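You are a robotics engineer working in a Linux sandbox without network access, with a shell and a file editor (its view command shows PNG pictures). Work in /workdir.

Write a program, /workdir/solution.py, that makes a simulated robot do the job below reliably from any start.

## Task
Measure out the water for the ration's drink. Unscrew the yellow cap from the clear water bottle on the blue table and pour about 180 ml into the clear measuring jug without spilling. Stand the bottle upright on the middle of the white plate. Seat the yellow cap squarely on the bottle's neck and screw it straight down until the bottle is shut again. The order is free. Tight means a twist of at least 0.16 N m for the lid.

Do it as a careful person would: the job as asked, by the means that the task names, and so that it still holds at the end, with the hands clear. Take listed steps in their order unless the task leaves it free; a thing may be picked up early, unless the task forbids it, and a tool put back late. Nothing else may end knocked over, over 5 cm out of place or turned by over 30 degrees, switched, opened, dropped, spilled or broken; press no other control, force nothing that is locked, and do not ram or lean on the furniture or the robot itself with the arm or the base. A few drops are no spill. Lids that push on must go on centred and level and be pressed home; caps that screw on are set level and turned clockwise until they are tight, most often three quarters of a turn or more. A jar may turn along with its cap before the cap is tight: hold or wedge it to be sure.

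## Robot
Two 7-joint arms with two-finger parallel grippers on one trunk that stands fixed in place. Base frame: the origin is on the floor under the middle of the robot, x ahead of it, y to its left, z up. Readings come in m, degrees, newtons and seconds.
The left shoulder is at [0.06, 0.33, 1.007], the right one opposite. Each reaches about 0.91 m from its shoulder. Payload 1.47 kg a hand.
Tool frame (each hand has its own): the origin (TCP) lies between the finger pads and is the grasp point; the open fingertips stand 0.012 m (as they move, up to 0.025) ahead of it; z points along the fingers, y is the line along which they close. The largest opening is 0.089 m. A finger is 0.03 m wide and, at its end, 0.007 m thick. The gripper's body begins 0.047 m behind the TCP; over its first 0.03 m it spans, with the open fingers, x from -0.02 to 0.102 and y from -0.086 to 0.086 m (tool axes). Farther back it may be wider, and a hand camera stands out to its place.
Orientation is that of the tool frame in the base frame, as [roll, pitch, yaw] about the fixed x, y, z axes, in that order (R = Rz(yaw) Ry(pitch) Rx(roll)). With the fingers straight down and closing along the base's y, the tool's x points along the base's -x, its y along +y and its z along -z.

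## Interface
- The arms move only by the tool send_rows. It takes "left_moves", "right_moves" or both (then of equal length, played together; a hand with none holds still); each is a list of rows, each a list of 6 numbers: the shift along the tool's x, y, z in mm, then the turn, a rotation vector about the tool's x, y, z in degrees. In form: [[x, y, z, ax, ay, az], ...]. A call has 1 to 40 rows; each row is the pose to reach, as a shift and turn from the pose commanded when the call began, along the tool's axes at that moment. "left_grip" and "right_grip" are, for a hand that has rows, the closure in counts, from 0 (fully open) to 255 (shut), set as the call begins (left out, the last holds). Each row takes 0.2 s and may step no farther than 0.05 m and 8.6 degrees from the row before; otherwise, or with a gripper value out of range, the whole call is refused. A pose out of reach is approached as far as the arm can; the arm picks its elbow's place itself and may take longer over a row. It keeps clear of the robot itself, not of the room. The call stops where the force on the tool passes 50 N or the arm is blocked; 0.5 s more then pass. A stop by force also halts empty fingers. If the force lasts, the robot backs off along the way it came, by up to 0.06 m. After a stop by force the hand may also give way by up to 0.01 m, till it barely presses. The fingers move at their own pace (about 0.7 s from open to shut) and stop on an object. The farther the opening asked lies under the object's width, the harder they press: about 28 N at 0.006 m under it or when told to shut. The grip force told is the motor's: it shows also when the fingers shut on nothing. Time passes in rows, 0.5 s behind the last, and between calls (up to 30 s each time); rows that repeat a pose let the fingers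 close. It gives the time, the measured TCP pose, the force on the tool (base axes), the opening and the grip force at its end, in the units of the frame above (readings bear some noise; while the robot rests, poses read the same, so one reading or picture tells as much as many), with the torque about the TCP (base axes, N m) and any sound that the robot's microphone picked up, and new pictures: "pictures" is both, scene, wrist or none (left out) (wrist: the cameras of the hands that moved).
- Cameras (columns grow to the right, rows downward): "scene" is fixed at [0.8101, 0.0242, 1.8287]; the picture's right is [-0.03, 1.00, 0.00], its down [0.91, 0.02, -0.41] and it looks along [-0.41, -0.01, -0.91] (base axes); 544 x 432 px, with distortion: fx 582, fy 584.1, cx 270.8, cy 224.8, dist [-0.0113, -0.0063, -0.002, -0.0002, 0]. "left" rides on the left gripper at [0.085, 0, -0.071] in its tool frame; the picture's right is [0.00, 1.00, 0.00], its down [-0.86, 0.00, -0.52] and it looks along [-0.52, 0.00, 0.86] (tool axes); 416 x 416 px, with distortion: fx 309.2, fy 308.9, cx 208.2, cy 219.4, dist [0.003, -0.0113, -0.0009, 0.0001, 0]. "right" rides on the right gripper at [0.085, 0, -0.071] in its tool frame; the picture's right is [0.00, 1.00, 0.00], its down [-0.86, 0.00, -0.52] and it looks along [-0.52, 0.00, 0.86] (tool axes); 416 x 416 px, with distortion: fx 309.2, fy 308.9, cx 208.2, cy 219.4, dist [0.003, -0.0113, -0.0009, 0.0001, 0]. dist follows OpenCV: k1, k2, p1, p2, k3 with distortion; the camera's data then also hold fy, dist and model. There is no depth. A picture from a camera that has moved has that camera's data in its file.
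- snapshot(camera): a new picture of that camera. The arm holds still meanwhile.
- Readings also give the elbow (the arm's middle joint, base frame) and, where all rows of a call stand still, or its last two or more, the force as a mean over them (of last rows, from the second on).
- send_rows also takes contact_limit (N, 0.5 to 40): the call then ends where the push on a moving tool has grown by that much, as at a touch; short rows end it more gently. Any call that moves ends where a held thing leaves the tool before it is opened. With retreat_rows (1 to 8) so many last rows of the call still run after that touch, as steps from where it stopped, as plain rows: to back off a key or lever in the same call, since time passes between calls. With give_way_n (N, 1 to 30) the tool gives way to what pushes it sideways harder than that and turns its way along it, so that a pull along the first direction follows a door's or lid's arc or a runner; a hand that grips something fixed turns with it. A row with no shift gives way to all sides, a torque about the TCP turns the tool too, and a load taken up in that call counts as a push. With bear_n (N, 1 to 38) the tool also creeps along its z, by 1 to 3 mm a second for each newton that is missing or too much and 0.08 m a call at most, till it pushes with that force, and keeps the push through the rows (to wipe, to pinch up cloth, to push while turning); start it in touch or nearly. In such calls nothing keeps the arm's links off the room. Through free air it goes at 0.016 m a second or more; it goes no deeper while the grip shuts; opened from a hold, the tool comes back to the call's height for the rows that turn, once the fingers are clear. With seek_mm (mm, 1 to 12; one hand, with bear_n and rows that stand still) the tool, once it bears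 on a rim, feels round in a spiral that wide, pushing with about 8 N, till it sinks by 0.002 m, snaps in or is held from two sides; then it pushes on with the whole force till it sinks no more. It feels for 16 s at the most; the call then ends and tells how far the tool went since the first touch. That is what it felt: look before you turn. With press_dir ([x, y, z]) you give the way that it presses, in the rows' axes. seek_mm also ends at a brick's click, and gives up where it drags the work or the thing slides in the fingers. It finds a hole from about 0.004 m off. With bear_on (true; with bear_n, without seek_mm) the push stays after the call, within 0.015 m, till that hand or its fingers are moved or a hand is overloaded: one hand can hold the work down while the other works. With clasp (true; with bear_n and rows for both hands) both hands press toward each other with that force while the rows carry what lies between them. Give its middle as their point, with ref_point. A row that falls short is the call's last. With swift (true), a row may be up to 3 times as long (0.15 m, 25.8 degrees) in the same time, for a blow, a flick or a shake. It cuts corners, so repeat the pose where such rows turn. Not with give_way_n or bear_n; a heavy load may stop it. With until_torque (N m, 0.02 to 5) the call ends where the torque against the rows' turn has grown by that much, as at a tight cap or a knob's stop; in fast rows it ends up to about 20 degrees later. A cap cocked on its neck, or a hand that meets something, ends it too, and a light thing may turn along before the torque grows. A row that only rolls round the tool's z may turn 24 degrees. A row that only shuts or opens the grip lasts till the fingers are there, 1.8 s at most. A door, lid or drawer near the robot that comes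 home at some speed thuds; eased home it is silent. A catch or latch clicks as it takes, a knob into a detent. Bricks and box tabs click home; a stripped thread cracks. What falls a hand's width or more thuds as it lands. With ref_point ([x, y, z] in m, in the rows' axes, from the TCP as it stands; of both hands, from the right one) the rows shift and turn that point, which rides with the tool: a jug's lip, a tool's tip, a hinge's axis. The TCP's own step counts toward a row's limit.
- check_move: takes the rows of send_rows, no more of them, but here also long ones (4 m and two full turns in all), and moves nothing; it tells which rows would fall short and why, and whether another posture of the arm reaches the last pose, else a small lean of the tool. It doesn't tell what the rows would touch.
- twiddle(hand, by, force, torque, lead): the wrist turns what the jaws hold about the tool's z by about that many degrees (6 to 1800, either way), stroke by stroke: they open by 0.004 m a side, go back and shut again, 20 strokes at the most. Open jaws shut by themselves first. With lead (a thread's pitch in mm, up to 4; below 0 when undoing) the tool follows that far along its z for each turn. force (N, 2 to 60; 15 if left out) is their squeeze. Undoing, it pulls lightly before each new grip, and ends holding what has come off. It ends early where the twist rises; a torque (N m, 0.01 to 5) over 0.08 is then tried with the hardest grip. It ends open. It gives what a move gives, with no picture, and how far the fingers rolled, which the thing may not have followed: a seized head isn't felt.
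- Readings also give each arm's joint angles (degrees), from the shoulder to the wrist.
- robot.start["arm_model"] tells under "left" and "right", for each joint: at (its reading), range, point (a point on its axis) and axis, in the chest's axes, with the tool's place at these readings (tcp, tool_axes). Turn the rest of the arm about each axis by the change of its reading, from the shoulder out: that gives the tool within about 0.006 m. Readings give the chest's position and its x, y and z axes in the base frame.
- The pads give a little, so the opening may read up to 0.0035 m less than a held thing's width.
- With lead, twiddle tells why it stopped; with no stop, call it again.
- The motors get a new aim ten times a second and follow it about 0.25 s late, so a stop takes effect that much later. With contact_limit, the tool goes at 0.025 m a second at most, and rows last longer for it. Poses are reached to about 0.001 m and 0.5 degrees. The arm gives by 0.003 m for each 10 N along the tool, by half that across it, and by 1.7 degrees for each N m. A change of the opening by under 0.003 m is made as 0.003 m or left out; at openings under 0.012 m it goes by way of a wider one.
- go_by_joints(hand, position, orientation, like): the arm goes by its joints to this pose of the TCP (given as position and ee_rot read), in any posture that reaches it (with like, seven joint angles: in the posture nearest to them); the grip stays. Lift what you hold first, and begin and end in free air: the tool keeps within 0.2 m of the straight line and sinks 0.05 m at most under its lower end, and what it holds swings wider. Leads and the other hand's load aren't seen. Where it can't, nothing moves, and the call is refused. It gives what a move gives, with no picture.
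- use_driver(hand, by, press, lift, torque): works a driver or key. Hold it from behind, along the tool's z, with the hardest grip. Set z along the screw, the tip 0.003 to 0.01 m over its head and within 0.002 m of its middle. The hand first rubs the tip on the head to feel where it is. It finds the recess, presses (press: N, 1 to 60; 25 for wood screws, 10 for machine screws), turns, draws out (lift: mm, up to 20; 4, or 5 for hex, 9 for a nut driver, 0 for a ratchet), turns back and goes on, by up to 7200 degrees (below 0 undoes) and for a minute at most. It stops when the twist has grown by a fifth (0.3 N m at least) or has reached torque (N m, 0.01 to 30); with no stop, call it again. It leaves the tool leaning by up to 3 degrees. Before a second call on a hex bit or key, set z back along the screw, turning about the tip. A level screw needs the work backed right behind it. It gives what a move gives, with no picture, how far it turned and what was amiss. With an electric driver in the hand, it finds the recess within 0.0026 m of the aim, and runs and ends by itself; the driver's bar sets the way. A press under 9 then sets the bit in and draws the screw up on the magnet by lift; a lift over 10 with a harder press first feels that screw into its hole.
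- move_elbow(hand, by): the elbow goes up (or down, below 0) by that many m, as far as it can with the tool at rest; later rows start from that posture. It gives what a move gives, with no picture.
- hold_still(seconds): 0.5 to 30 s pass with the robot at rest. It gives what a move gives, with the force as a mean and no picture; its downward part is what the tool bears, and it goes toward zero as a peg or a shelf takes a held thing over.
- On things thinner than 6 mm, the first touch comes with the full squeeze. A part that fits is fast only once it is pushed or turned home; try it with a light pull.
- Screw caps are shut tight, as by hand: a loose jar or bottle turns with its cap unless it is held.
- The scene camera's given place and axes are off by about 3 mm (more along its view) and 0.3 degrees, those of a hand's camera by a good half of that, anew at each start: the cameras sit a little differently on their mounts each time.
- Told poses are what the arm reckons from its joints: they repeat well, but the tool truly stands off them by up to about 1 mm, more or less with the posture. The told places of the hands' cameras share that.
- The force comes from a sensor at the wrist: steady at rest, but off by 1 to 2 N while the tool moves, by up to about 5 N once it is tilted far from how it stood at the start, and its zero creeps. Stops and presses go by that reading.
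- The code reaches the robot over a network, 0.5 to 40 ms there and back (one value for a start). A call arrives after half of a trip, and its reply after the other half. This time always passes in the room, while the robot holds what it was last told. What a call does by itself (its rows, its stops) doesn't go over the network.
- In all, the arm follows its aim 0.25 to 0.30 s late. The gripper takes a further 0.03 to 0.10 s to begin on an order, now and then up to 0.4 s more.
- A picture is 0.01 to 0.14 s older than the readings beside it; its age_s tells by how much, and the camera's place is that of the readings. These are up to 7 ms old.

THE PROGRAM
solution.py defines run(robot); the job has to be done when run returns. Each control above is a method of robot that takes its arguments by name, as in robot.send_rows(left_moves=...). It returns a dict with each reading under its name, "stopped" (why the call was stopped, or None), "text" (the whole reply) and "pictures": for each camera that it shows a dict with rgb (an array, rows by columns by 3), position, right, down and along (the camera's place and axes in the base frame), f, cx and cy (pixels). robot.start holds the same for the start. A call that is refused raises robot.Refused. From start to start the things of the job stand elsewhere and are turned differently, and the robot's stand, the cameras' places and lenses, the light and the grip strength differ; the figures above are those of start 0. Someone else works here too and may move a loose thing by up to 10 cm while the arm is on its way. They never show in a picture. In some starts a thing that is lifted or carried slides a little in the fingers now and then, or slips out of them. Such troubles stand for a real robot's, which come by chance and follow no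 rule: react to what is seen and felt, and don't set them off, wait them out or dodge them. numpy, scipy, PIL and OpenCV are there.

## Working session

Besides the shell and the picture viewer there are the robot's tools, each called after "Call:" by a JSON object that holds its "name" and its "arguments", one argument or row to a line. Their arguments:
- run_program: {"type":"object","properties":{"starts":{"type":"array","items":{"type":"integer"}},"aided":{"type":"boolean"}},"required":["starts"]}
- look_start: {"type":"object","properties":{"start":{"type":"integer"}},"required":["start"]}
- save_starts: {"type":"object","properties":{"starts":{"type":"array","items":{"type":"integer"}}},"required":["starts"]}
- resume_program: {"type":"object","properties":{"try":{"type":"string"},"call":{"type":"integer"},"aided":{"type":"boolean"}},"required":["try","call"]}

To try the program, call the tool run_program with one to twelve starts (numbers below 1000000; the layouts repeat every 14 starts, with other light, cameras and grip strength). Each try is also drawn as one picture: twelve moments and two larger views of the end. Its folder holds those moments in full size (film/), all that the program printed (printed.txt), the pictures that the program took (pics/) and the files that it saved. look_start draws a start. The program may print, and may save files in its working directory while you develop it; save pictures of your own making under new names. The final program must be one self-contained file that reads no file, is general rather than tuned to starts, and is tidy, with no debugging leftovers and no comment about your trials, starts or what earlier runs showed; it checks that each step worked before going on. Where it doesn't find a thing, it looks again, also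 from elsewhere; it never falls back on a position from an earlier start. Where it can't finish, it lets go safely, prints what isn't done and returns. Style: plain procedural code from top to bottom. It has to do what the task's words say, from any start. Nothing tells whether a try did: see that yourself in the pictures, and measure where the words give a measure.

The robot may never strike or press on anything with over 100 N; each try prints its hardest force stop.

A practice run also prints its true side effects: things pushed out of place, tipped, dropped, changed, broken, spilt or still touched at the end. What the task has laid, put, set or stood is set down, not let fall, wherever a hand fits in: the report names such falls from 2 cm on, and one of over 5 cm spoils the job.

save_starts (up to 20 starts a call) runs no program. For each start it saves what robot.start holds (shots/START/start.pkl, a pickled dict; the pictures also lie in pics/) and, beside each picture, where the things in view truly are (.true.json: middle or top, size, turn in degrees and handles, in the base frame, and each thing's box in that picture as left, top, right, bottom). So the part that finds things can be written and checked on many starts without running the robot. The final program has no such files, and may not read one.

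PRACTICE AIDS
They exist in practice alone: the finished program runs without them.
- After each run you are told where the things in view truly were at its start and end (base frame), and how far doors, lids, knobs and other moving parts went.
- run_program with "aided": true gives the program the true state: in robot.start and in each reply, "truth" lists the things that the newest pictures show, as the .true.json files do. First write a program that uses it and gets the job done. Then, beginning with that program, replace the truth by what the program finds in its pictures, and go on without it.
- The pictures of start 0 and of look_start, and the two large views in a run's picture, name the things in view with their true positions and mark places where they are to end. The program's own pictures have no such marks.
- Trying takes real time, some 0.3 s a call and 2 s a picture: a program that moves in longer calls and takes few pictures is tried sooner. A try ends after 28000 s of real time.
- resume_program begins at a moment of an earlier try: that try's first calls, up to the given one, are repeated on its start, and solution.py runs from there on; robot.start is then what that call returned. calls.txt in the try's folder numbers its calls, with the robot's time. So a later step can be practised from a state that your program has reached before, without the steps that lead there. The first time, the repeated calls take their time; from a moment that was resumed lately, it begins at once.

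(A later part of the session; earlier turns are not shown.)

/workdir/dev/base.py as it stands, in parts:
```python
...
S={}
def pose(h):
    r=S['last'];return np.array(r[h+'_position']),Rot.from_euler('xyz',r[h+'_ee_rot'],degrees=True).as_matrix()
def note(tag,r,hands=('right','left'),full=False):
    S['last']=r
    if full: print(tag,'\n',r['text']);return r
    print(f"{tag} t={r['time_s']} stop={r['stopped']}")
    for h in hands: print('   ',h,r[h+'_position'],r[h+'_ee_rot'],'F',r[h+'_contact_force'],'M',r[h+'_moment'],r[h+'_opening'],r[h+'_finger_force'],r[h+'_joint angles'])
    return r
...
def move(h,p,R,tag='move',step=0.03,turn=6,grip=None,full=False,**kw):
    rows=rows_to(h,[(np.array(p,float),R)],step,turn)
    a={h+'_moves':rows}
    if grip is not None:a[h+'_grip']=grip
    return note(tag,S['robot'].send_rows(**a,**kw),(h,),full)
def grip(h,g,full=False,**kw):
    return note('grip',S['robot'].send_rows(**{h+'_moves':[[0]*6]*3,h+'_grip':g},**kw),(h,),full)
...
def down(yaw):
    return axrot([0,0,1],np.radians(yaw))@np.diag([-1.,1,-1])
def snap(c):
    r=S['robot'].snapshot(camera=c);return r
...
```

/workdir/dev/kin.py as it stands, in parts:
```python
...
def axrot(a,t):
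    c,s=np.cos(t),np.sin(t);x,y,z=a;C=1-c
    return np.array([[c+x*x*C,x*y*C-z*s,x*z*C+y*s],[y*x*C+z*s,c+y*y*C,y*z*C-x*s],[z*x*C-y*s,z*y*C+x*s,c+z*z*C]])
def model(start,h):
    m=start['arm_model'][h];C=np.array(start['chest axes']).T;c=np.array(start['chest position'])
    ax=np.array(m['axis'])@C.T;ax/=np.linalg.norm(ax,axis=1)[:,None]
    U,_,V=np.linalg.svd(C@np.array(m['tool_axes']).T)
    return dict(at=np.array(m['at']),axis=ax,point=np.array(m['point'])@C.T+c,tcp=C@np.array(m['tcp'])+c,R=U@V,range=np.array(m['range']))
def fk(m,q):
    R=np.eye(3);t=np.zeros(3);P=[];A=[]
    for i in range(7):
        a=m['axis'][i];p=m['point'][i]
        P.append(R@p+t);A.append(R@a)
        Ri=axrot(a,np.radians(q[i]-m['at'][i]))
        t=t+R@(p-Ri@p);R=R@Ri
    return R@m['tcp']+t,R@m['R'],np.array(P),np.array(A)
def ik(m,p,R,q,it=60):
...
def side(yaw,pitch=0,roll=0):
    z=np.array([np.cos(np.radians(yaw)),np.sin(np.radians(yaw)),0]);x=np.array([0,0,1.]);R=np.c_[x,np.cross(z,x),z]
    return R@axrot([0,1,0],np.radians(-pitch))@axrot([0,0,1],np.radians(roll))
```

Call:
{"name": "run_program", "arguments": {
  "starts": [0],
  "aided": true
}}

```text
start 0: the program ran to its end; ended at 164 s after 41 calls; force stops 1, the hardest at 58 N; side effects: water bottle is still touched; picture: runs/003_start0/film.png
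truly, at the start (base frame, m): water bottle middle [0.52, -0.004, 0.856], turned 85.0 degrees; measuring jug middle [0.545, 0.195, 0.822], turned -82.0 degrees; side plate middle [0.644, -0.185, 0.76], turned -137.0 degrees; lid middle [0.52, -0.004, 0.96], turned 85.0 degrees
truly, at the end (base frame, m): water bottle middle [0.521, -0.004, 0.857], turned 60.0 degrees; measuring jug middle [0.614, 0.175, 0.822], turned -82.0 degrees; side plate middle [0.644, -0.185, 0.76], turned -137.0 degrees; lid middle [0.521, -0.004, 0.96], turned 60.0 degrees; pouch stand middle [0.743, 0.261, 0.8], turned 135.0 degrees; dial middle [0.587, 0.375, 0.798], turned to 0.0 degrees (shut 0.0, open 355.0); kitchen timer middle [0.587, 0.375, 0.767], turned -45.0 degrees
truly, parts that move: dial turns from 0 (shut) to 355 (open) degrees: 0 at the start, 0 to 0 on the way, 0 at the end
9] M [0.0, 0.16, -0.01] 0.0588 27.7 [-24.4, 55.3, 58.5, 142.9, -19.6, -71.8, -71.4]
move t=147.6 stop=None
    right [0.5197, -0.0041, 0.9651] [-4.9, -90.0, -129.9] F [0.2, -0.1, -1.9] M [-0.05, 0.12, 0.03] 0.0588 27.1 [-30.8, 65.3, 67.0, 144.0, -17.9, -68.4, -53.9]
still t=150.1 stop=None
    right [0.5197, -0.0035, 0.9657] [-136.2, -89.6, 1.2] F [-0.2, -0.1, -1.8] M [-0.05, 0.13, 0.0] 0.0588 27.2 [-30.9, 65.0, 67.3, 144.1, -17.3, -68.1, -53.7]
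move t=151.6 stop=None
    right [0.5199, -0.0037, 0.8542] [67.6, -90.0, 157.4] F [0.2, 0.3, -1.8] M [-0.05, 0.12, 0.0] 0.0588 27.4 [-24.3, 81.4, 52.4, 134.5, -33.8, -72.2, -55.9]
still t=154.1 stop=None
    right [0.52, -0.0037, 0.8546] [72.0, -90.0, 153.0] F [0.0, 0.3, -1.8] M [-0.06, 0.13, -0.02] 0.0588 27.3 [-24.3, 81.4, 52.4, 134.6, -33.8, -72.2, -55.9]
move 
 time_s: 156.0
left_position: [0.3546, 0.1662, 1.2353]
left_ee_rot: [180.0, 0.0, 179.9]
left_contact_force: [-0.3, -0.2, -0.1]
left_moment: [0.04, -0.05, -0.01]
left_opening: 0.0888
left_finger_force: 0.0
left_joint angles: [54.8, -19.3, -17.9, 89.8, -6.2, 108.6, -144.2]
left_elbow: [0.045, 0.38, 1.3]
right_position: [0.5209, -0.0038, 0.8459]
right_ee_rot: [105.3, -90.0, 119.7]
right_contact_force: [0.4, 0.0, 0.2]
right_moment: [-0.07, 0.15, 0.01]
right_opening: 0.0588
right_finger_force: 26.8
right_joint angles: [-23.9, 82.4, 51.5, 133.4, -34.9, -72.1, -55.6]
right_elbow: [0.3461, -0.412, 1.013]
right joints allow a turn about the tool's z of: [270.0, -170.0]
chest position: [0.0, -0.0003, 1.0069]
chest axes: [[1.0, 0.0, 0.0], [0.0, 1.0, 0.0], [0.0, 0.0, 1.0]]
stops so far: 1, the hardest at 58 N
stopped in row 7 (right hand): the force on the tool changed by as much as was asked; the commanded pose now lies on the row's line, as far along as the tool got
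still t=158.5 stop=None
    right [0.5209, -0.0038, 0.8459] [98.7, -90.0, 126.3] F [0.3, 0.1, 1.0] M [-0.07, 0.18, 0.01] 0.0588 26.9 [-23.9, 82.5, 51.5, 133.4, -34.9, -72.1, -55.6]
move t=161.7 stop=None
    left [0.5201, -0.0035, 1.0801] [-179.8, 0.1, 135.2] F [-0.5, 0.1, -0.3] M [0.01, -0.09, -0.01] 0.0888 0.1 [-3.0, 28.1, 56.1, 72.8, -22.8, 90.5, -175.4]
move t=162.8 stop=None
    left [0.5199, -0.0038, 1.0003] [179.8, -0.3, 134.7] F [-0.2, 0.0, -0.2] M [0.0, -0.03, 0.0] 0.0888 0.0 [-6.5, 28.0, 55.5, 86.7, -23.5, 77.9, -174.3]
move t=164.2 stop=None
    left [0.5201, -0.0042, 0.9654] [179.8, 0.3, 135.3] F [-0.3, -0.2, 0.5] M [0.03, -0.04, 0.0] 0.0888 0.0 [-7.4, 28.7, 54.8, 92.0, -24.6, 71.9, -172.9]
```

```bash
cd /workdir; ls runs/003_start0 runs/003_start0/pics | head -70; cut -c1-230 runs/003_start0/printed.txt | head -150
```

```text
runs/003_start0:
calls.txt
film
film.png
pics
printed.txt
solution.py

runs/003_start0/pics:
000_left.json
000_left.png
000_right.json
000_right.png
000_scene.json
000_scene.png
002_right.json
002_right.png
005_right.json
005_right.png
005_scene.json
005_scene.png
006_right.json
006_right.png
011_right.json
011_right.png
011_scene.json
011_scene.png
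012_right.json
012_right.png
037_right.json
037_right.png
037_scene.json
037_scene.png
051_left.json
051_left.png
051_scene.json
051_scene.png
052_left.json
052_left.png
053_left.json
053_left.png
053_scene.json
053_scene.png
[{'name': 'water bottle', 'centre': [0.52, -0.004, 0.856], 'size': [0.064, 0.064, 0.213], 'yaw': 85.0, 'tilt': 0, 'foot_top_z': [0.75, 0.963]}, {'name': 'measuring jug', 'centre': [0.545, 0.195, 0.822], 'size': [0.173, 0.12, 0.145
[-97.8114  53.5652 119.0446 157.7371 165.3113  28.3013 147.8746]
jump 
 time_s: 4.2
left_position: [0.3548, 0.1644, 1.2354]
left_ee_rot: [179.9, -0.1, 179.8]
left_contact_force: [-0.4, -1.1, -0.5]
left_moment: [0.1, -0.03, 0.02]
left_opening: 0.0888
left_finger_force: 0.1
left_joint angles: [54.9, -19.2, -17.9, 89.7, -6.1, 108.6, -144.2]
left_elbow: [0.0449, 0.3791, 1.3]
right_position: [0.5071, 0.0673, 1.0201]
right_ee_rot: [-153.1, 58.7, -72.1]
right_contact_force: [1.8, -3.3, 0.1]
right_moment: [0.16, 0.05, 0.2]
right_opening: 0.0888
right_finger_force: 0.0
right_joint angles: [-38.1, 12.9, 76.1, 122.0, 80.2, 27.2, 53.1]
right_elbow: [0.1529, -0.3379, 1.29]
chest position: [0.0005, -0.0009, 1.0071]
chest axes: [[1.0, -0.0002, -0.0004], [0.0002, 1.0, 0.0008], [0.0004, -0.0008, 1.0]]
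stops so far: 1, the hardest at 58 N
stopped (right hand): the force on the tool passed its limit at 58 N (the readings are from after the stop); the commanded pose is now the measured one
move t=10.6 stop=None
    right [0.4349, -0.0808, 0.9409] [-16.8, -87.5, -117.1] F [-0.3, -0.1, 0.3] M [-0.02, 0.07, -0.01] 0.0888 0.1 [-32.7, 56.4, 50.2, 160.8, -35.0, -84.9, -44.4]
move t=11.9 stop=None
    right [0.4353, -0.0881, 0.845] [-91.5, -89.7, -43.3] F [-0.1, 0.1, 0.9] M [-0.06, 0.13, -0.01] 0.0888 0.1 [-34.9, 78.9, 40.9, 153.0, -47.0, -81.1, -58.7]
move t=13.7 stop=None
    right [0.5204, -0.004, 0.8455] [36.3, -90.0, -171.5] F [-0.3, 0.1, 0.7] M [-0.04, 0.11, -0.01] 0.0888 0.0 [-24.5, 83.3, 52.0, 133.7, -34.7, -71.9, -56.6]
still 
 time_s: 16.2
left_position: [0.3546, 0.1662, 1.2353]
left_ee_rot: [180.0, 0.0, 179.9]
left_contact_force: [-0.1, 0.1, -0.1]
left_mean force: [-0.16, 0.07, -0.1]
left_moment: [-0.01, -0.02, 0.0]
left_opening: 0.0888
left_finger_force: 0.0
left_joint angles: [54.8, -19.3, -18.0, 89.8, -6.2, 108.6, -144.2]
left_elbow: [0.045, 0.38, 1.3]
right_position: [0.5201, -0.0044, 0.8455]
right_ee_rot: [-157.8, -89.9, 22.6]
right_contact_force: [-0.2, 0.0, 0.8]
right_mean force: [-0.14, 0.0, 0.82]
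right_moment: [-0.04, 0.11, 0.0]
right_opening: 0.0888
right_finger_force: 0.1
right_joint angles: [-24.6, 83.2, 52.0, 133.8, -34.7, -71.9, -56.6]
right_elbow: [0.345, -0.415, 1.01]
chest position: [0.0, -0.0003, 1.0069]
chest axes: [[1.0, 0.0, 0.0], [0.0, 1.0, 0.0], [0.0, 0.0, 1.0]]
stops so far: 1, the hardest at 58 N
still t=18.7 stop=None
    right [0.5201, -0.0044, 0.8455] [-157.8, -89.9, 22.6] F [-0.2, 0.0, 0.8] M [-0.05, 0.12, -0.01] 0.0888 0.1 [-24.6, 83.2, 52.0, 133.8, -34.7, -71.9, -56.6]
still t=21.2 stop=None
    right [0.5201, -0.0044, 0.8455] [-158.1, -89.9, 22.9] F [-0.1, 0.1, 0.8] M [-0.05, 0.11, -0.01] 0.0888 0.0 [-24.6, 83.2, 52.0, 133.8, -34.7, -71.9, -56.6]
grip 
 time_s: 22.8
left_position: [0.3545, 0.1661, 1.2353]
left_ee_rot: [180.0, 0.0, 179.9]
left_contact_force: [0.0, 0.0, 0.0]
left_mean force: [-0.13, 0.12, -0.11]
left_moment: [0.0, 0.0, 0.0]
left_opening: 0.0888
left_finger_force: 0.1
left_joint angles: [54.8, -19.3, -18.0, 89.8, -6.2, 108.6, -144.2]
left_elbow: [0.045, 0.38, 1.3]
right_position: [0.52, -0.004, 0.8458]
right_ee_rot: [-174.6, -90.0, 39.3]
right_contact_force: [0.0, -0.4, 3.4]
right_mean force: [0.2, -0.49, 2.15]
right_moment: [-0.03, 0.17, -0.02]
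right_opening: 0.0588
right_finger_force: 27.7
right_joint angles: [-24.4, 83.2, 52.1, 133.8, -34.6, -72.1, -56.7]
right_elbow: [0.3459, -0.4141, 1.0101]
right joints allow a turn about the tool's z of: [270.0, -170.0]
chest position: [0.0, -0.0003, 1.0069]
chest axes: [[1.0, 0.0, 0.0], [0.0, 1.0, 0.0], [0.0, 0.0, 1.0]]
stops so far: 1, the hardest at 58 N
move t=23.7 stop=None
    right [0.5201, -0.0037, 0.8639] [-176.8, -89.9, 42.0] F [0.0, 0.1, -2.0] M [-0.03, 0.1, 0.0] 0.0588 27.3 [-25.4, 80.2, 53.8, 135.9, -32.5, -71.2, -56.3]
still t=26.2 stop=None
    right [0.5204, -0.0037, 0.8638] [-172.7, -90.0, 37.9] F [0.1, 0.1, -1.8] M [-0.04, 0.11, 0.01] 0.0588 27.9 [-25.4, 80.3, 53.8, 135.8, -32.5, -71.3, -56.3]
still t=28.8 stop=None
    right [0.5204, -0.0037, 0.8638] [7.2, -90.0, -141.9] F [0.1, 0.1, -1.9] M [-0.04, 0.11, 0.01] 0.0588 27.4 [-25.4, 80.3, 53.8, 135.8, -32.5, -71.3, -56.3]
still t=31.3 stop=None
    right [0.5204, -0.0037, 0.8638] [7.3, -90.0, -142.1] F [0.1, 0.2, -1.9] M [-0.04, 0.11, 0.0] 0.0588 27.2 [-25.4, 80.3, 53.8, 135.8, -32.5, -71.3, -56.3]
still t=33.8 stop=None
    right [0.5203, -0.0037, 0.8638] [7.5, -90.0, -142.2] F [0.2, 0.0, -1.8] M [-0.05, 0.12, 0.03] 0.0588 27.0 [-25.4, 80.3, 53.8, 135.8, -32.5, -71.3, -56.3]
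still t=36.3 stop=None
    right [0.5204, -0.0037, 0.8638] [-173.1, -90.0, 38.3] F [0.1, 0.0, -1.9] M [-0.04, 0.11, 0.01] 0.0588 27.4 [-25.4, 80.3, 53.8, 135.8, -32.5, -71.3, -56.3]
still t=38.8 stop=None
    right [0.5203, -0.0037, 0.8638] [7.2, -90.0, -142.0] F [0.2, 0.0, -1.8] M [-0.05, 0.12, 0.03] 0.0588 26.9 [-25.4, 80.3, 53.8, 135.8, -32.5, -71.3, -56.3]
still t=59.3 stop=None
    right [0.5203, -0.0037, 0.8638] [7.6, -90.0, -142.4] F [0.2, 0.0, -1.8] M [-0.05, 0.13, 0.03] 0.0588 27.4 [-25.4, 80.3, 53.8, 135.8, -32.5, -71.3, -56.3]
still t=79.8 stop=None
    right [0.5204, -0.0037, 0.8638] [-172.6, -90.0, 37.8] F [0.1, 0.0, -2.0] M [-0.02, 0.1, 0.02] 0.0588 27.2 [-25.4, 80.3, 53.8, 135.8, -32.5, -71.3, -56.3]
still t=100.3 stop=None
    right [0.5203, -0.0037, 0.8638] [-172.7, -90.0, 37.9] F [0.1, 0.1, -2.0] M [-0.03, 0.1, 0.01] 0.0588 27.2 [-25.4, 80.3, 53.8, 135.8, -32.5, -71.3, -56.3]
still t=120.8 stop=None
    right [0.5204, -0.0037, 0.8638] [7.0, -90.0, -141.8] F [0.1, 0.0, -2.0] M [-0.02, 0.11, 0.02] 0.0588 27.4 [-25.4, 80.3, 53.8, 135.8, -32.5, -71.3, -56.3]
move t=122.2 stop=None
    right [0.5191, -0.0041, 0.965] [-177.5, -89.8, 42.8] F [0.1, 0.1, -2.1] M [-0.02, 0.09, 0.02] 0.0588 27.3 [-31.4, 65.5, 67.4, 144.3, -17.7, -67.8, -54.4]
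still t=124.7 stop=None
    right [0.5193, -0.0038, 0.9655] [9.5, -90.0, -144.3] F [-0.1, 0.1, -2.0] M [-0.03, 0.11, -0.01] 0.0588 26.6 [-31.3, 65.5, 67.4, 144.2, -17.7, -67.8, -54.3]
move t=126.4 stop=None
    right [0.5201, -0.0036, 0.9653] [89.9, -59.9, 135.1] F [0.1, 0.1, -1.9] M [0.0, 0.15, 0.01] 0.0588 27.5 [-25.0, 55.8, 59.3, 143.0, -19.5, -71.3, -72.2]
still t=128.9 stop=None
    right [0.5202, -0.0038, 0.9649] [89.9, -60.0, 135.1] F [0.0, 0.1, -1.8] M [-0.01, 0.16, 0.01] 0.0588 27.8 [-25.1, 55.9, 59.3, 142.9, -19.5, -71.3, -72.2]
move t=130.7 stop=None
    right [0.5198, -0.004, 0.965] [90.5, -29.8, 134.6] F [-0.3, 0.2, -1.9] M [0.02, 0.18, -0.03] 0.0588 27.4 [-17.2, 47.0, 49.8, 142.3, -19.5, -74.1, -91.0]
still t=133.2 stop=None
    right [0.5198, -0.0039, 0.965] [90.5, -29.9, 134.6] F [-0.2, 0.2, -1.8] M [0.01, 0.19, -0.04] 0.0588 27.1 [-17.2, 47.0, 49.9, 142.3, -19.5, -74.1, -90.9]
move t=134.8 stop=None
    right [0.521, -0.0042, 0.9657] [89.9, 0.2, 135.0] F [0.0, 0.0, -1.8] M [-0.04, 0.14, 0.01] 0.0588 27.9 [-9.8, 42.4, 41.1, 141.3, -20.3, -76.6, -113.4]
still t=137.3 stop=None
    right [0.5208, -0.0043, 0.9654] [89.9, 0.1, 135.0] F [-0.1, -0.1, -1.7] M [-0.05, 0.14, 0.01] 0.0588 27.3 [-9.9, 42.4, 41.1, 141.3, -20.3, -76.6, -113.3]
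move t=139.0 stop=None
    right [0.5199, -0.0043, 0.9648] [89.9, -30.0, 134.9] F [0.1, 0.0, -1.8] M [0.01, 0.18, 0.04] 0.0588 27.4 [-16.8, 47.5, 49.4, 142.0, -20.0, -74.8, -90.8]
still t=141.6 stop=None
    right [0.5197, -0.0042, 0.9649] [89.9, -29.9, 134.9] F [0.2, 0.2, -1.9] M [0.02, 0.17, 0.01] 0.0588 27.6 [-16.7, 47.4, 49.3, 142.0, -20.0, -74.8, -90.8]
move t=143.3 stop=None
    right [0.5196, -0.0038, 0.9643] [89.7, -60.0, 135.2] F [-0.1, 0.3, -1.8] M [-0.03, 0.19, -0.01] 0.0588 27.4 [-24.3, 55.5, 58.5, 142.8, -19.6, -71.9, -71.4]
still t=145.8 stop=None
    right [0.5198, -0.0043, 0.9646] [89.7, -59.9, 135.2] F [0.0, 0.2, -1.9] M [0.0, 0.16, -0.01] 0.0588 27.7 [-24.4, 55.3, 58.5, 142.9, -19.6, -71.8, -71.4]
move t=147.6 stop=None
    right [0.5197, -0.0041, 0.9651] [-4.9, -90.0, -129.9] F [0.2, -0.1, -1.9] M [-0.05, 0.12, 0.03] 0.0588 27.1 [-30.8, 65.3, 67.0, 144.0, -17.9, -68.4, -53.9]
still t=150.1 stop=None
    right [0.5197, -0.0035, 0.9657] [-136.2, -89.6, 1.2] F [-0.2, -0.1, -1.8] M [-0.05, 0.13, 0.0] 0.0588 27.2 [-30.9, 65.0, 67.3, 144.1, -17.3, -68.1, -53.7]
move t=151.6 stop=None
    right [0.5199, -0.0037, 0.8542] [67.6, -90.0, 157.4] F [0.2, 0.3, -1.8] M [-0.05, 0.12, 0.0] 0.0588 27.4 [-24.3, 81.4, 52.4, 134.5, -33.8, -72.2, -55.9]
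still t=154.1 stop=None
    right [0.52, -0.0037, 0.8546] [72.0, -90.0, 153.0] F [0.0, 0.3, -1.8] M [-0.06, 0.13, -0.02] 0.0588 27.3 [-24.3, 81.4, 52.4, 134.6, -33.8, -72.2, -55.9]
move 
 time_s: 156.0
left_position: [0.3546, 0.1662, 1.2353]
left_ee_rot: [180.0, 0.0, 179.9]
left_contact_force: [-0.3, -0.2, -0.1]
left_moment: [0.04, -0.05, -0.01]
left_opening: 0.0888
left_finger_force: 0.0
left_joint angles: [54.8, -19.3, -17.9, 89.8, -6.2, 108.6, -144.2]
left_elbow: [0.045, 0.38, 1.3]
right_position: [0.5209, -0.0038, 0.8459]
right_ee_rot: [105.3, -90.0, 119.7]
right_contact_force: [0.4, 0.0, 0.2]
right_moment: [-0.07, 0.15, 0.01]
right_opening: 0.0588
```

View /workdir/runs/003_start0/film.png

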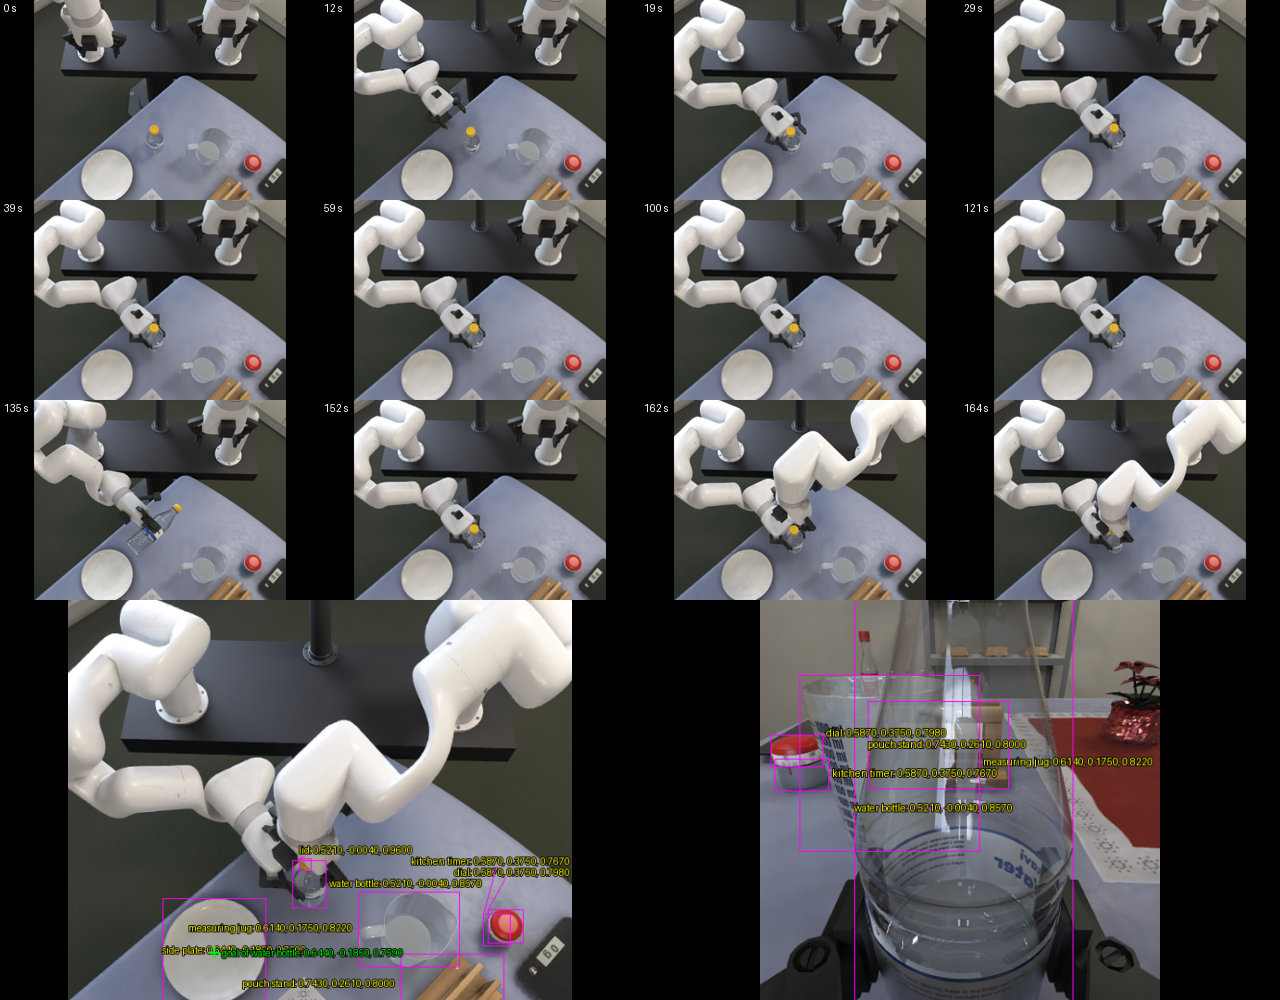

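```bash
cd /workdir; cat > dev/tile.py <<'E'
import sys,cv2,numpy as np,os
def tile(files,out='dev/v.png',cols=4,scale=1.0):
    ims=[]
    for f in files:
        im=cv2.imread(f) if isinstance(f,str) else f
        if isinstance(f,str): cv2.putText(im,os.path.basename(f)[:-4],(3,14),0,0.45,(0,255,255),1)
        ims.append(cv2.resize(im,None,fx=scale,fy=scale,interpolation=cv2.INTER_CUBIC if scale>1 else cv2.INTER_AREA))
    H=max(i.shape[0] for i in ims);W=max(i.shape[1] for i in ims)
    rows=(len(ims)+cols-1)//cols
    o=np.zeros((H*rows,W*min(cols,len(ims)),3),np.uint8)
    for k,i in enumerate(ims): o[k//cols*H:k//cols*H+i.shape[0],k%cols*W:k%cols*W+i.shape[1]]=i
    cv2.imwrite(out,o)
if __name__=='__main__':
    tile(sys.argv[3:],cols=int(sys.argv[1]),scale=float(sys.argv[2]))
E
cd runs/003_start0/pics; cd /workdir; p=runs/003_start0/pics; python3 dev/tile.py 3 1.2 $p/005_right.png $p/011_right.png $p/037_right.png $p/051_left.png $p/052_left.png $p/053_left.png; cat runs/003_start0/calls.txt | cut -c1-150 | tail -8
cat > dev/t2.py <<'E'
import pickle,sys;sys.path.insert(0,'dev')
from kin import *
d=pickle.load(open('shots/0/start.pkl','rb'));m=model(d,'right')
q=np.array([-31.3,65.5,67.4,144.2,-17.7,-67.8,-54.3])
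for a in range(0,91,3):
    q=ik(m,np.array([0.52,-0.004,0.965]),side(45,0,-a),q)
    if a%30==0:print(np.round(q,1))
q=np.array([-30.9, 65.0, 67.3, 144.1, -17.3, -68.1, -53.7])
for z in np.linspace(0.965,0.855,12): q=ik(m,np.array([0.52,-0.004,z]),side(45),q)
print(np.round(q,1),[-24.3, 81.4, 52.4, 134.5, -33.8, -72.2, -55.9])
m=model(d,'left');q=m['at'];p0,R0,_,_=fk(m,q)
for s in np.linspace(0,1,20): q=ik(m,p0+(np.array([0.52,-0.004,1.08])-p0)*s,axrot([0,0,1],np.radians(-45*s))@R0,q)
print(np.round(q,1),[-3.0, 28.1, 56.1, 72.8, -22.8, 90.5, -175.4])
E
python3 dev/t2.py
```

```text
34 150.1 s hold_still
35 151.6 s send_rows
36 154.1 s hold_still
37 156.0 s send_rows
38 158.5 s hold_still
39 161.7 s send_rows
40 162.8 s send_rows
41 164.2 s send_rows
[-31.1  65.7  67.3 144.  -17.8 -68.2 -54.4]
[-24.9  55.6  59.1 143.  -19.5 -71.4 -71.9]
[-17.5  47.9  50.2 142.1 -20.1 -74.3 -91.5]
[  -9.7   42.4   41.1  141.4  -20.1  -76.7 -113.2]
[-24.5  81.3  52.5 134.7 -33.7 -72.1 -55.9] [-24.3, 81.4, 52.4, 134.5, -33.8, -72.2, -55.9]Traceback (most recent call last):
  File "/workdir/dev/t2.py", line 12, in <module>
    for s in np.linspace(0,1,20): q=ik(m,p0+(np.array([0.52,-0.004,1.08])-p0)*s,axrot([0,0,1],np.radians(-45*s))@R0,q)
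                                    ~~^^^^^^^^^^^^^^^^^^^^^^^^^^^^^^^^^^^^^^^^^^^^^^^^^^^^^^^^^^^^^^^^^^^^^^^^^^^^^^^^
  File "/workdir/dev/kin.py", line 24, in ik
    pp,RR,P,A=fk(m,q)
              ~~^^^^^
  File "/workdir/dev/kin.py", line 18, in fk
    Ri=axrot(a,np.radians(q[i]-m['at'][i]))
                          ~^^^
IndexError: too many indices for array: array is 0-dimensional, but 1 were indexed
```

View /workdir/dev/v.png

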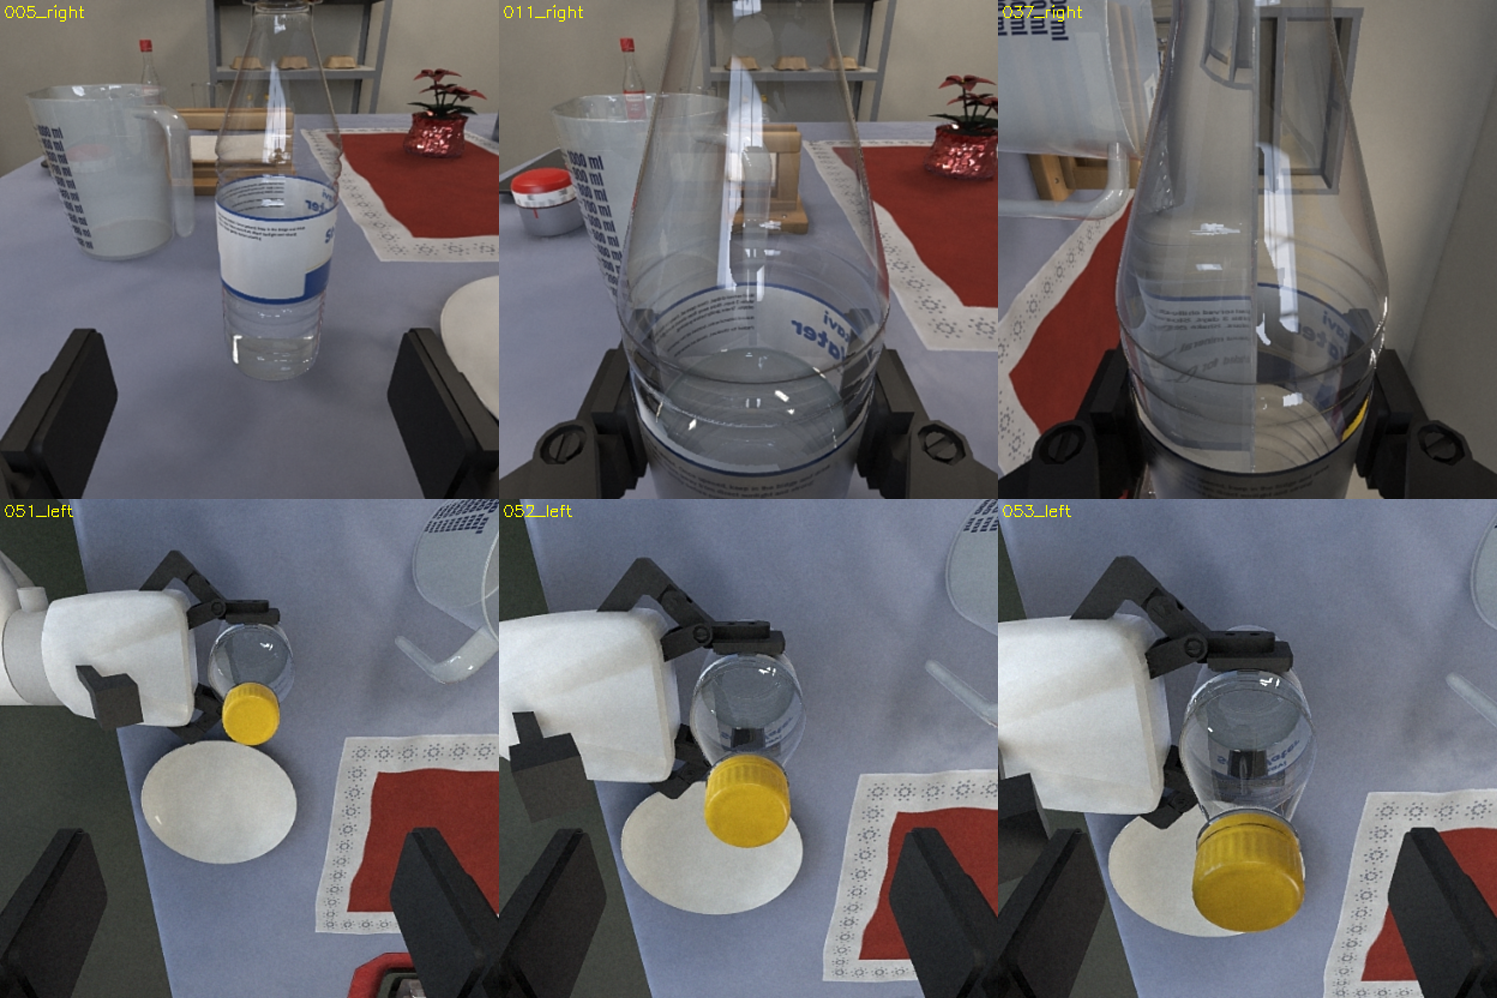

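```bash
cd /workdir; python3 - <<'E'
s=open('dev/base.py').read()
s=s.replace("""r[h+'_contact_force'],'M'""","""r.get(h+'_mean force',r[h+'_contact_force']),'M'""")
open('dev/base.py','w').write(s)
E
cat > dev/e2.py <<'E'
def T(r,names=('lid','water bottle')):
    for t in r.get('truth',[]):
        if t['name'] in names: print('      T',{k:v for k,v in t.items() if k not in('size','box')})
def run(robot):
    S['robot']=robot;S['last']=robot.start
    c=np.array([0.5205,-0.004,0.96]);L=down(45)
    move('left',c+[0,0,0.05],down(-45))
    move('left',c+[0,0,0.05],L)
    r=move('left',c+[0,0,0.016],L,step=0.01,pictures='both');T(r)
    r=grip('left',255,full=True,pictures='both');T(r)
    r=note('tw',robot.twiddle(hand='left',by=-720,force=30,lead=-3),full=True)
    print({k:v for k,v in r.items() if k not in('text','pictures')})
    r=snap('left');T(r)
    p,R=pose('left')
    r=move('left',p+[0,0,0.03],R,step=0.005,pictures='both',contact_limit=8,full=True);T(r)
E
cat dev/kin.py dev/base.py dev/e2.py > solution.py
```

```text
(no output)
```

Call:
{"name": "resume_program", "arguments": {
  "try": "003_start0",
  "call": 41,
  "aided": true
}}

```text
start 0: the program ran to its end; ended at 206 s after 7 calls; force stops 1, the hardest at 58 N; side effects: water bottle is still touched; water bottle/cap is still touched; picture: runs/004_start0/film.png
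truly, at the start (base frame, m): water bottle middle [0.52, -0.004, 0.856], turned 85.0 degrees; measuring jug middle [0.545, 0.195, 0.822], turned -82.0 degrees; side plate middle [0.644, -0.185, 0.76], turned -137.0 degrees; lid middle [0.52, -0.004, 0.96], turned 85.0 degrees
truly, at the end (base frame, m): water bottle middle [0.521, -0.004, 0.857], turned 60.0 degrees; measuring jug middle [0.614, 0.175, 0.822], turned -82.0 degrees; side plate middle [0.644, -0.185, 0.76], turned -137.0 degrees; lid middle [0.522, -0.003, 0.999], turned 132.0 degrees; pouch stand middle [0.743, 0.261, 0.8], turned 135.0 degrees; dial middle [0.587, 0.375, 0.798], turned to 0.0 degrees (shut 0.0, open 355.0); kitchen timer middle [0.587, 0.375, 0.767], turned -45.0 degrees
truly, parts that move: dial turns from 0 (shut) to 355 (open) degrees: 0 at the start, 0 to 0 on the way, 0 at the end
1.0069], 'chest axes': [[1.0, 0.0, 0.0], [0.0, 1.0, 0.0], [0.0, 0.0, 1.0]], 'stops so far': '1, the hardest at 58 N', 'fingers rolled': -431.0, 'strokes': 4, 'truth': [{'name': 'water bottle', 'centre': [0.521, -0.004, 0.857], 'size': [0.064, 0.064, 0.213], 'yaw': 60.0, 'tilt': 0, 'foot_top_z': [0.75, 0.963]}, {'name': 'measuring jug', 'centre': [0.614, 0.175, 0.822], 'size': [0.173, 0.12, 0.145], 'yaw': -82.0, 'tilt': 0, 'foot_top_z': [0.75, 0.895], 'handles': [[0.626, 0.095, 0.83]]}, {'name': 'side plate', 'centre': [0.644, -0.185, 0.76], 'size': [0.2, 0.197, 0.02], 'yaw': -137.0, 'tilt': 0, 'foot_top_z': [0.75, 0.77]}, {'name': 'lid', 'centre': [0.522, -0.003, 0.969], 'size': [0.032, 0.032, 0.013], 'yaw': 132.0, 'tilt': 0, 'foot_top_z': [0.963, 0.976]}, {'name': 'pouch stand', 'centre': [0.743, 0.261, 0.8], 'size': [0.19, 0.11, 0.101], 'yaw': 135.0, 'tilt': 0, 'foot_top_z': [0.75, 0.851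]}, {'name': 'dial', 'centre': [0.587, 0.375, 0.798], 'moves': 'turns', 'axis': [0.0, 0.0, -1.0], 'pivot': [0.587, 0.375, 0.789], 'now': 0.0, 'shut_open': [0.0, 355.0]}, {'name': 'kitchen timer', 'centre': [0.587, 0.375, 0.767], 'size': [0.062, 0.062, 0.034], 'yaw': -45.0, 'tilt': 0, 'foot_top_z': [0.75, 0.784]}]}
      T {'name': 'water bottle', 'centre': [0.521, -0.004, 0.857], 'yaw': 60.0, 'tilt': 0, 'foot_top_z': [0.75, 0.963]}
      T {'name': 'lid', 'centre': [0.522, -0.003, 0.969], 'yaw': 132.0, 'tilt': 0, 'foot_top_z': [0.963, 0.976]}
move 
 time_s: 205.7
left_position: [0.5215, -0.0034, 1.0153]
left_ee_rot: [-179.8, 0.1, 115.3]
left_contact_force: [-0.3, -0.4, -0.4]
left_moment: [0.06, -0.05, -0.01]
left_opening: 0.0316
left_finger_force: 28.0
left_joint angles: [33.9, 18.4, 2.3, 85.4, -0.5, 76.2, 151.5]
left_elbow: [0.1771, 0.2491, 1.2679]
right_position: [0.5208, -0.0037, 0.846]
right_ee_rot: [123.0, -90.0, 101.9]
right_contact_force: [0.3, 0.0, -0.1]
right_moment: [-0.02, 0.12, 0.04]
right_opening: 0.0588
right_finger_force: 27.4
right_joint angles: [-23.9, 82.4, 51.4, 133.4, -34.9, -72.1, -55.5]
right_elbow: [0.3461, -0.412, 1.0131]
left joints allow a turn about the tool's z of: [340.0, -20.0]
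chest position: [-0.0, -0.0, 1.0069]
chest axes: [[1.0, 0.0, 0.0], [0.0, 1.0, 0.0], [0.0, 0.0, 1.0]]
stops so far: 1, the hardest at 58 N
      T {'name': 'water bottle', 'centre': [0.521, -0.004, 0.857], 'yaw': 60.0, 'tilt': 0, 'foot_top_z': [0.75, 0.963]}
      T {'name': 'lid', 'centre': [0.522, -0.003, 0.999], 'yaw': 132.0, 'tilt': 0, 'foot_top_z': [0.993, 1.006]}
```

```bash
cd /workdir; cut -c1-330 runs/004_start0/printed.txt | grep -v -e '^chest' -e elbow | head -64; p=runs/004_start0/pics; ls $p | grep png; python3 dev/tile.py 4 1 $(ls $p/*left.png | tail -4)
```

```text
move t=165.2 stop=None
    left [0.5201, -0.0043, 1.0099] [-179.8, -0.1, 134.7] F [-0.3, 0.3, -0.1] M [-0.03, -0.03, 0.0] 0.0888 0.0 [-6.6, 27.8, 55.7, 85.5, -22.8, 79.0, -174.9]
move t=168.9 stop=None
    left [0.5207, -0.0042, 1.0107] [180.0, -0.1, -134.7] F [-0.1, 0.1, -0.1] M [-0.01, -0.02, 0.01] 0.0888 0.1 [4.2, 22.6, 39.9, 85.8, -14.6, 76.9, -89.5]
move t=170.2 stop=None
    left [0.5212, -0.0034, 0.9754] [-179.8, 0.2, -135.3] F [-0.5, -0.1, -0.1] M [0.02, -0.07, 0.0] 0.0888 0.1 [3.7, 23.1, 39.5, 91.0, -15.5, 71.2, -89.4]
      T {'name': 'water bottle', 'centre': [0.521, -0.004, 0.857], 'yaw': 60.0, 'tilt': 0, 'foot_top_z': [0.75, 0.963]}
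      T {'name': 'lid', 'centre': [0.521, -0.004, 0.96], 'yaw': 60.0, 'tilt': 0, 'foot_top_z': [0.953, 0.967]}
grip 
 time_s: 172.0
left_position: [0.5211, -0.0035, 0.9755]
left_ee_rot: [-179.8, 0.2, -135.3]
left_contact_force: [-0.3, 0.0, 0.2]
left_mean force: [-0.36, -0.12, 0.02]
left_moment: [0.01, -0.05, 0.0]
left_opening: 0.0316
left_finger_force: 27.9
left_joint angles: [3.7, 23.1, 39.5, 91.0, -15.5, 71.2, -89.4]
right_position: [0.5207, -0.0037, 0.846]
right_ee_rot: [123.0, -90.0, 102.0]
right_contact_force: [0.0, 0.2, 0.6]
right_mean force: [-0.09, 0.3, 0.61]
right_moment: [-0.05, 0.16, -0.01]
right_opening: 0.0588
right_finger_force: 27.1
right_joint angles: [-23.9, 82.4, 51.4, 133.4, -34.9, -72.1, -55.5]
left joints allow a turn about the tool's z of: [110.0, -270.0]
stops so far: 1, the hardest at 58 N
      T {'name': 'water bottle', 'centre': [0.521, -0.004, 0.857], 'yaw': 60.0, 'tilt': 0, 'foot_top_z': [0.75, 0.963]}
      T {'name': 'lid', 'centre': [0.521, -0.004, 0.96], 'yaw': 60.0, 'tilt': 0, 'foot_top_z': [0.953, 0.967]}
tw 
 time_s: 203.7
left_position: [0.5217, -0.0036, 0.9854]
left_ee_rot: [-179.8, 0.1, 115.3]
left_contact_force: [-0.1, -0.2, -0.2]
left_moment: [0.03, -0.01, 0.0]
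left_opening: 0.0316
left_finger_force: 27.9
left_joint angles: [33.8, 18.8, 2.3, 89.7, -0.5, 71.4, 151.5]
right_position: [0.5207, -0.0037, 0.846]
right_ee_rot: [118.0, -90.0, 106.9]
right_contact_force: [0.2, -0.2, 0.7]
right_moment: [-0.05, 0.16, 0.05]
right_opening: 0.0588
right_finger_force: 27.2
right_joint angles: [-23.9, 82.4, 51.4, 133.4, -34.9, -72.1, -55.5]
stops so far: 1, the hardest at 58 N
fingers rolled: -431.0
strokes: 4
stopped: it has come off its thread and is still held
{'stopped': 'it has come off its thread and is still held', 'time_s': 203.7, 'left_position': [0.5217, -0.0036, 0.9854], 'left_ee_rot': [-179.8, 0.1, 115.3], 'left_contact_force': [-0.1, -0.2, -0.2], 'left_moment': [0.03, -0.01, 0.0], 'left_opening': 0.0316, 'left_finger_force': 27.9, 'left_joint angles': [33.8, 18.8, 2.3, 89.7,
      T {'name': 'water bottle', 'centre': [0.521, -0.004, 0.857], 'yaw': 60.0, 'tilt': 0, 'foot_top_z': [0.75, 0.963]}
      T {'name': 'lid', 'centre': [0.522, -0.003, 0.969], 'yaw': 132.0, 'tilt': 0, 'foot_top_z': [0.963, 0.976]}
move 
 time_s: 205.7
left_position: [0.5215, -0.0034, 1.0153]
left_ee_rot: [-179.8, 0.1, 115.3]
left_contact_force: [-0.3, -0.4, -0.4]
left_moment: [0.06, -0.05, -0.01]
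left_opening: 0.0316
left_finger_force: 28.0
left_joint angles: [33.9, 18.4, 2.3, 85.4, -0.5, 76.2, 151.5]
right_position: [0.5208, -0.0037, 0.846]
right_ee_rot: [123.0, -90.0, 101.9]
057_left.png
057_scene.png
060_left.png
060_scene.png
061_left.png
061_scene.png
064_left.png
065_left.png
065_scene.png
```

View /workdir/dev/v.png

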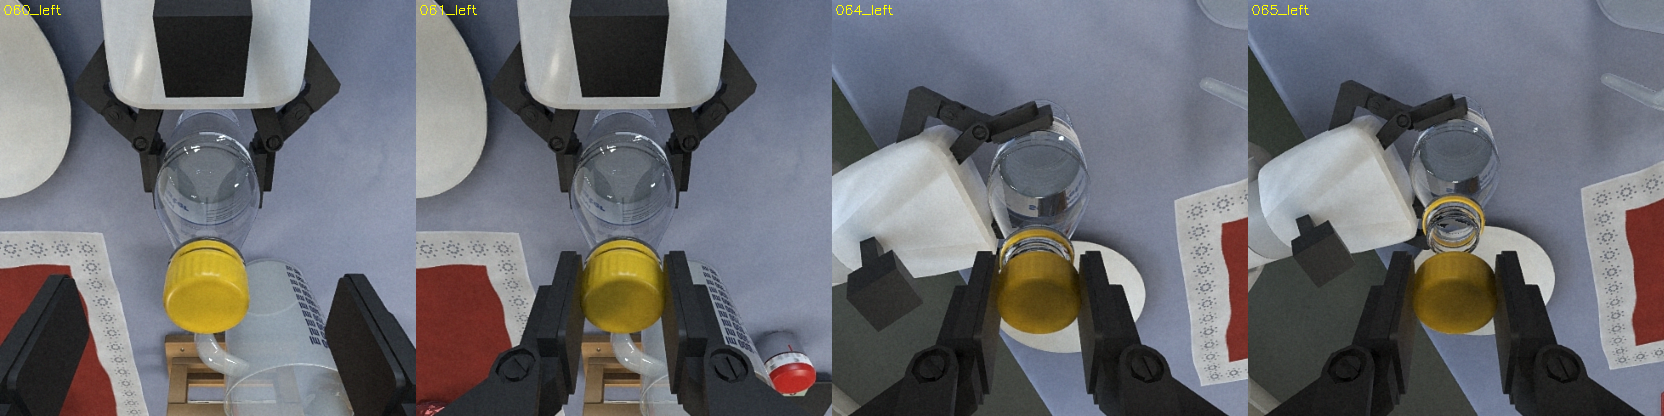

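```bash
cd /workdir; cat runs/004_start0/calls.txt | tail -3; cat > dev/e3.py <<'E'
def T(r,names=('lid','water bottle')):
    for t in r.get('truth',[]):
        if t['name'] in names: print('      T',{k:v for k,v in t.items() if k not in('size','box')})
def W(tag,sec=1.0):
    r=S['robot'].hold_still(seconds=sec);S['last']=r
    print('W',tag,r['time_s'],r['right_mean force'],r['right_moment'],r.get('sound'));return r
def run(robot):
    S['robot']=robot;S['last']=robot.start
    p,R=pose('left')
    move('left',p+[0,0,0.15],R)
    move('left',[0.50,0.36,1.15],down(-60))
    b,R=pose('right')
    move('right',b+[0,0,0.02],R,step=0.01)
    for k in range(6):W('up')
    jug=np.array([0.612,0.19,0.895]);d=np.array([-0.707,0.707,0]);lip=np.array([0.117,-0.012,0])
    def at(a):
        R=side(45,0,-a)
        h=max(0.02,0.035+0.07*np.cos(np.radians(a)))
        return jug-0.02*d+[0,0,h]-R@lip,R
    move('right',b+[0,0,0.09],R)
    move('right',*at(45))
    for k in range(3):W(45)
    move('right',*at(60),pictures='both');snap('left')
    for k in range(3):W(60)
    w0=None
    for a in range(64,100,2):
        move('right',*at(a),turn=1)
        for k in range(3):r=W(a)
        if w0 is None:w0=r['right_mean force'][2]
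        if a%8==0: snap('left');snap('right');snap('scene')
        if r['right_mean force'][2]-w0>1.65:break
    for k in range(3):r=W(a)
    snap('left');snap('right')
    r=move('right',*at(60),turn=3,full=True)
    for k in range(3):W(60)
    move('right',*at(45))
    for k in range(3):W(45)
    move('right',b+[0,0,0.09],side(45))
    move('right',b+[0,0,0.02],side(45),pictures='both')
    for k in range(6):W('up')
    r=snap('left');print(r['truth'])
E
cat dev/kin.py dev/base.py dev/e3.py > solution.py
```

```text
46 203.7 s twiddle
47 203.7 s snapshot
48 205.7 s send_rows
```

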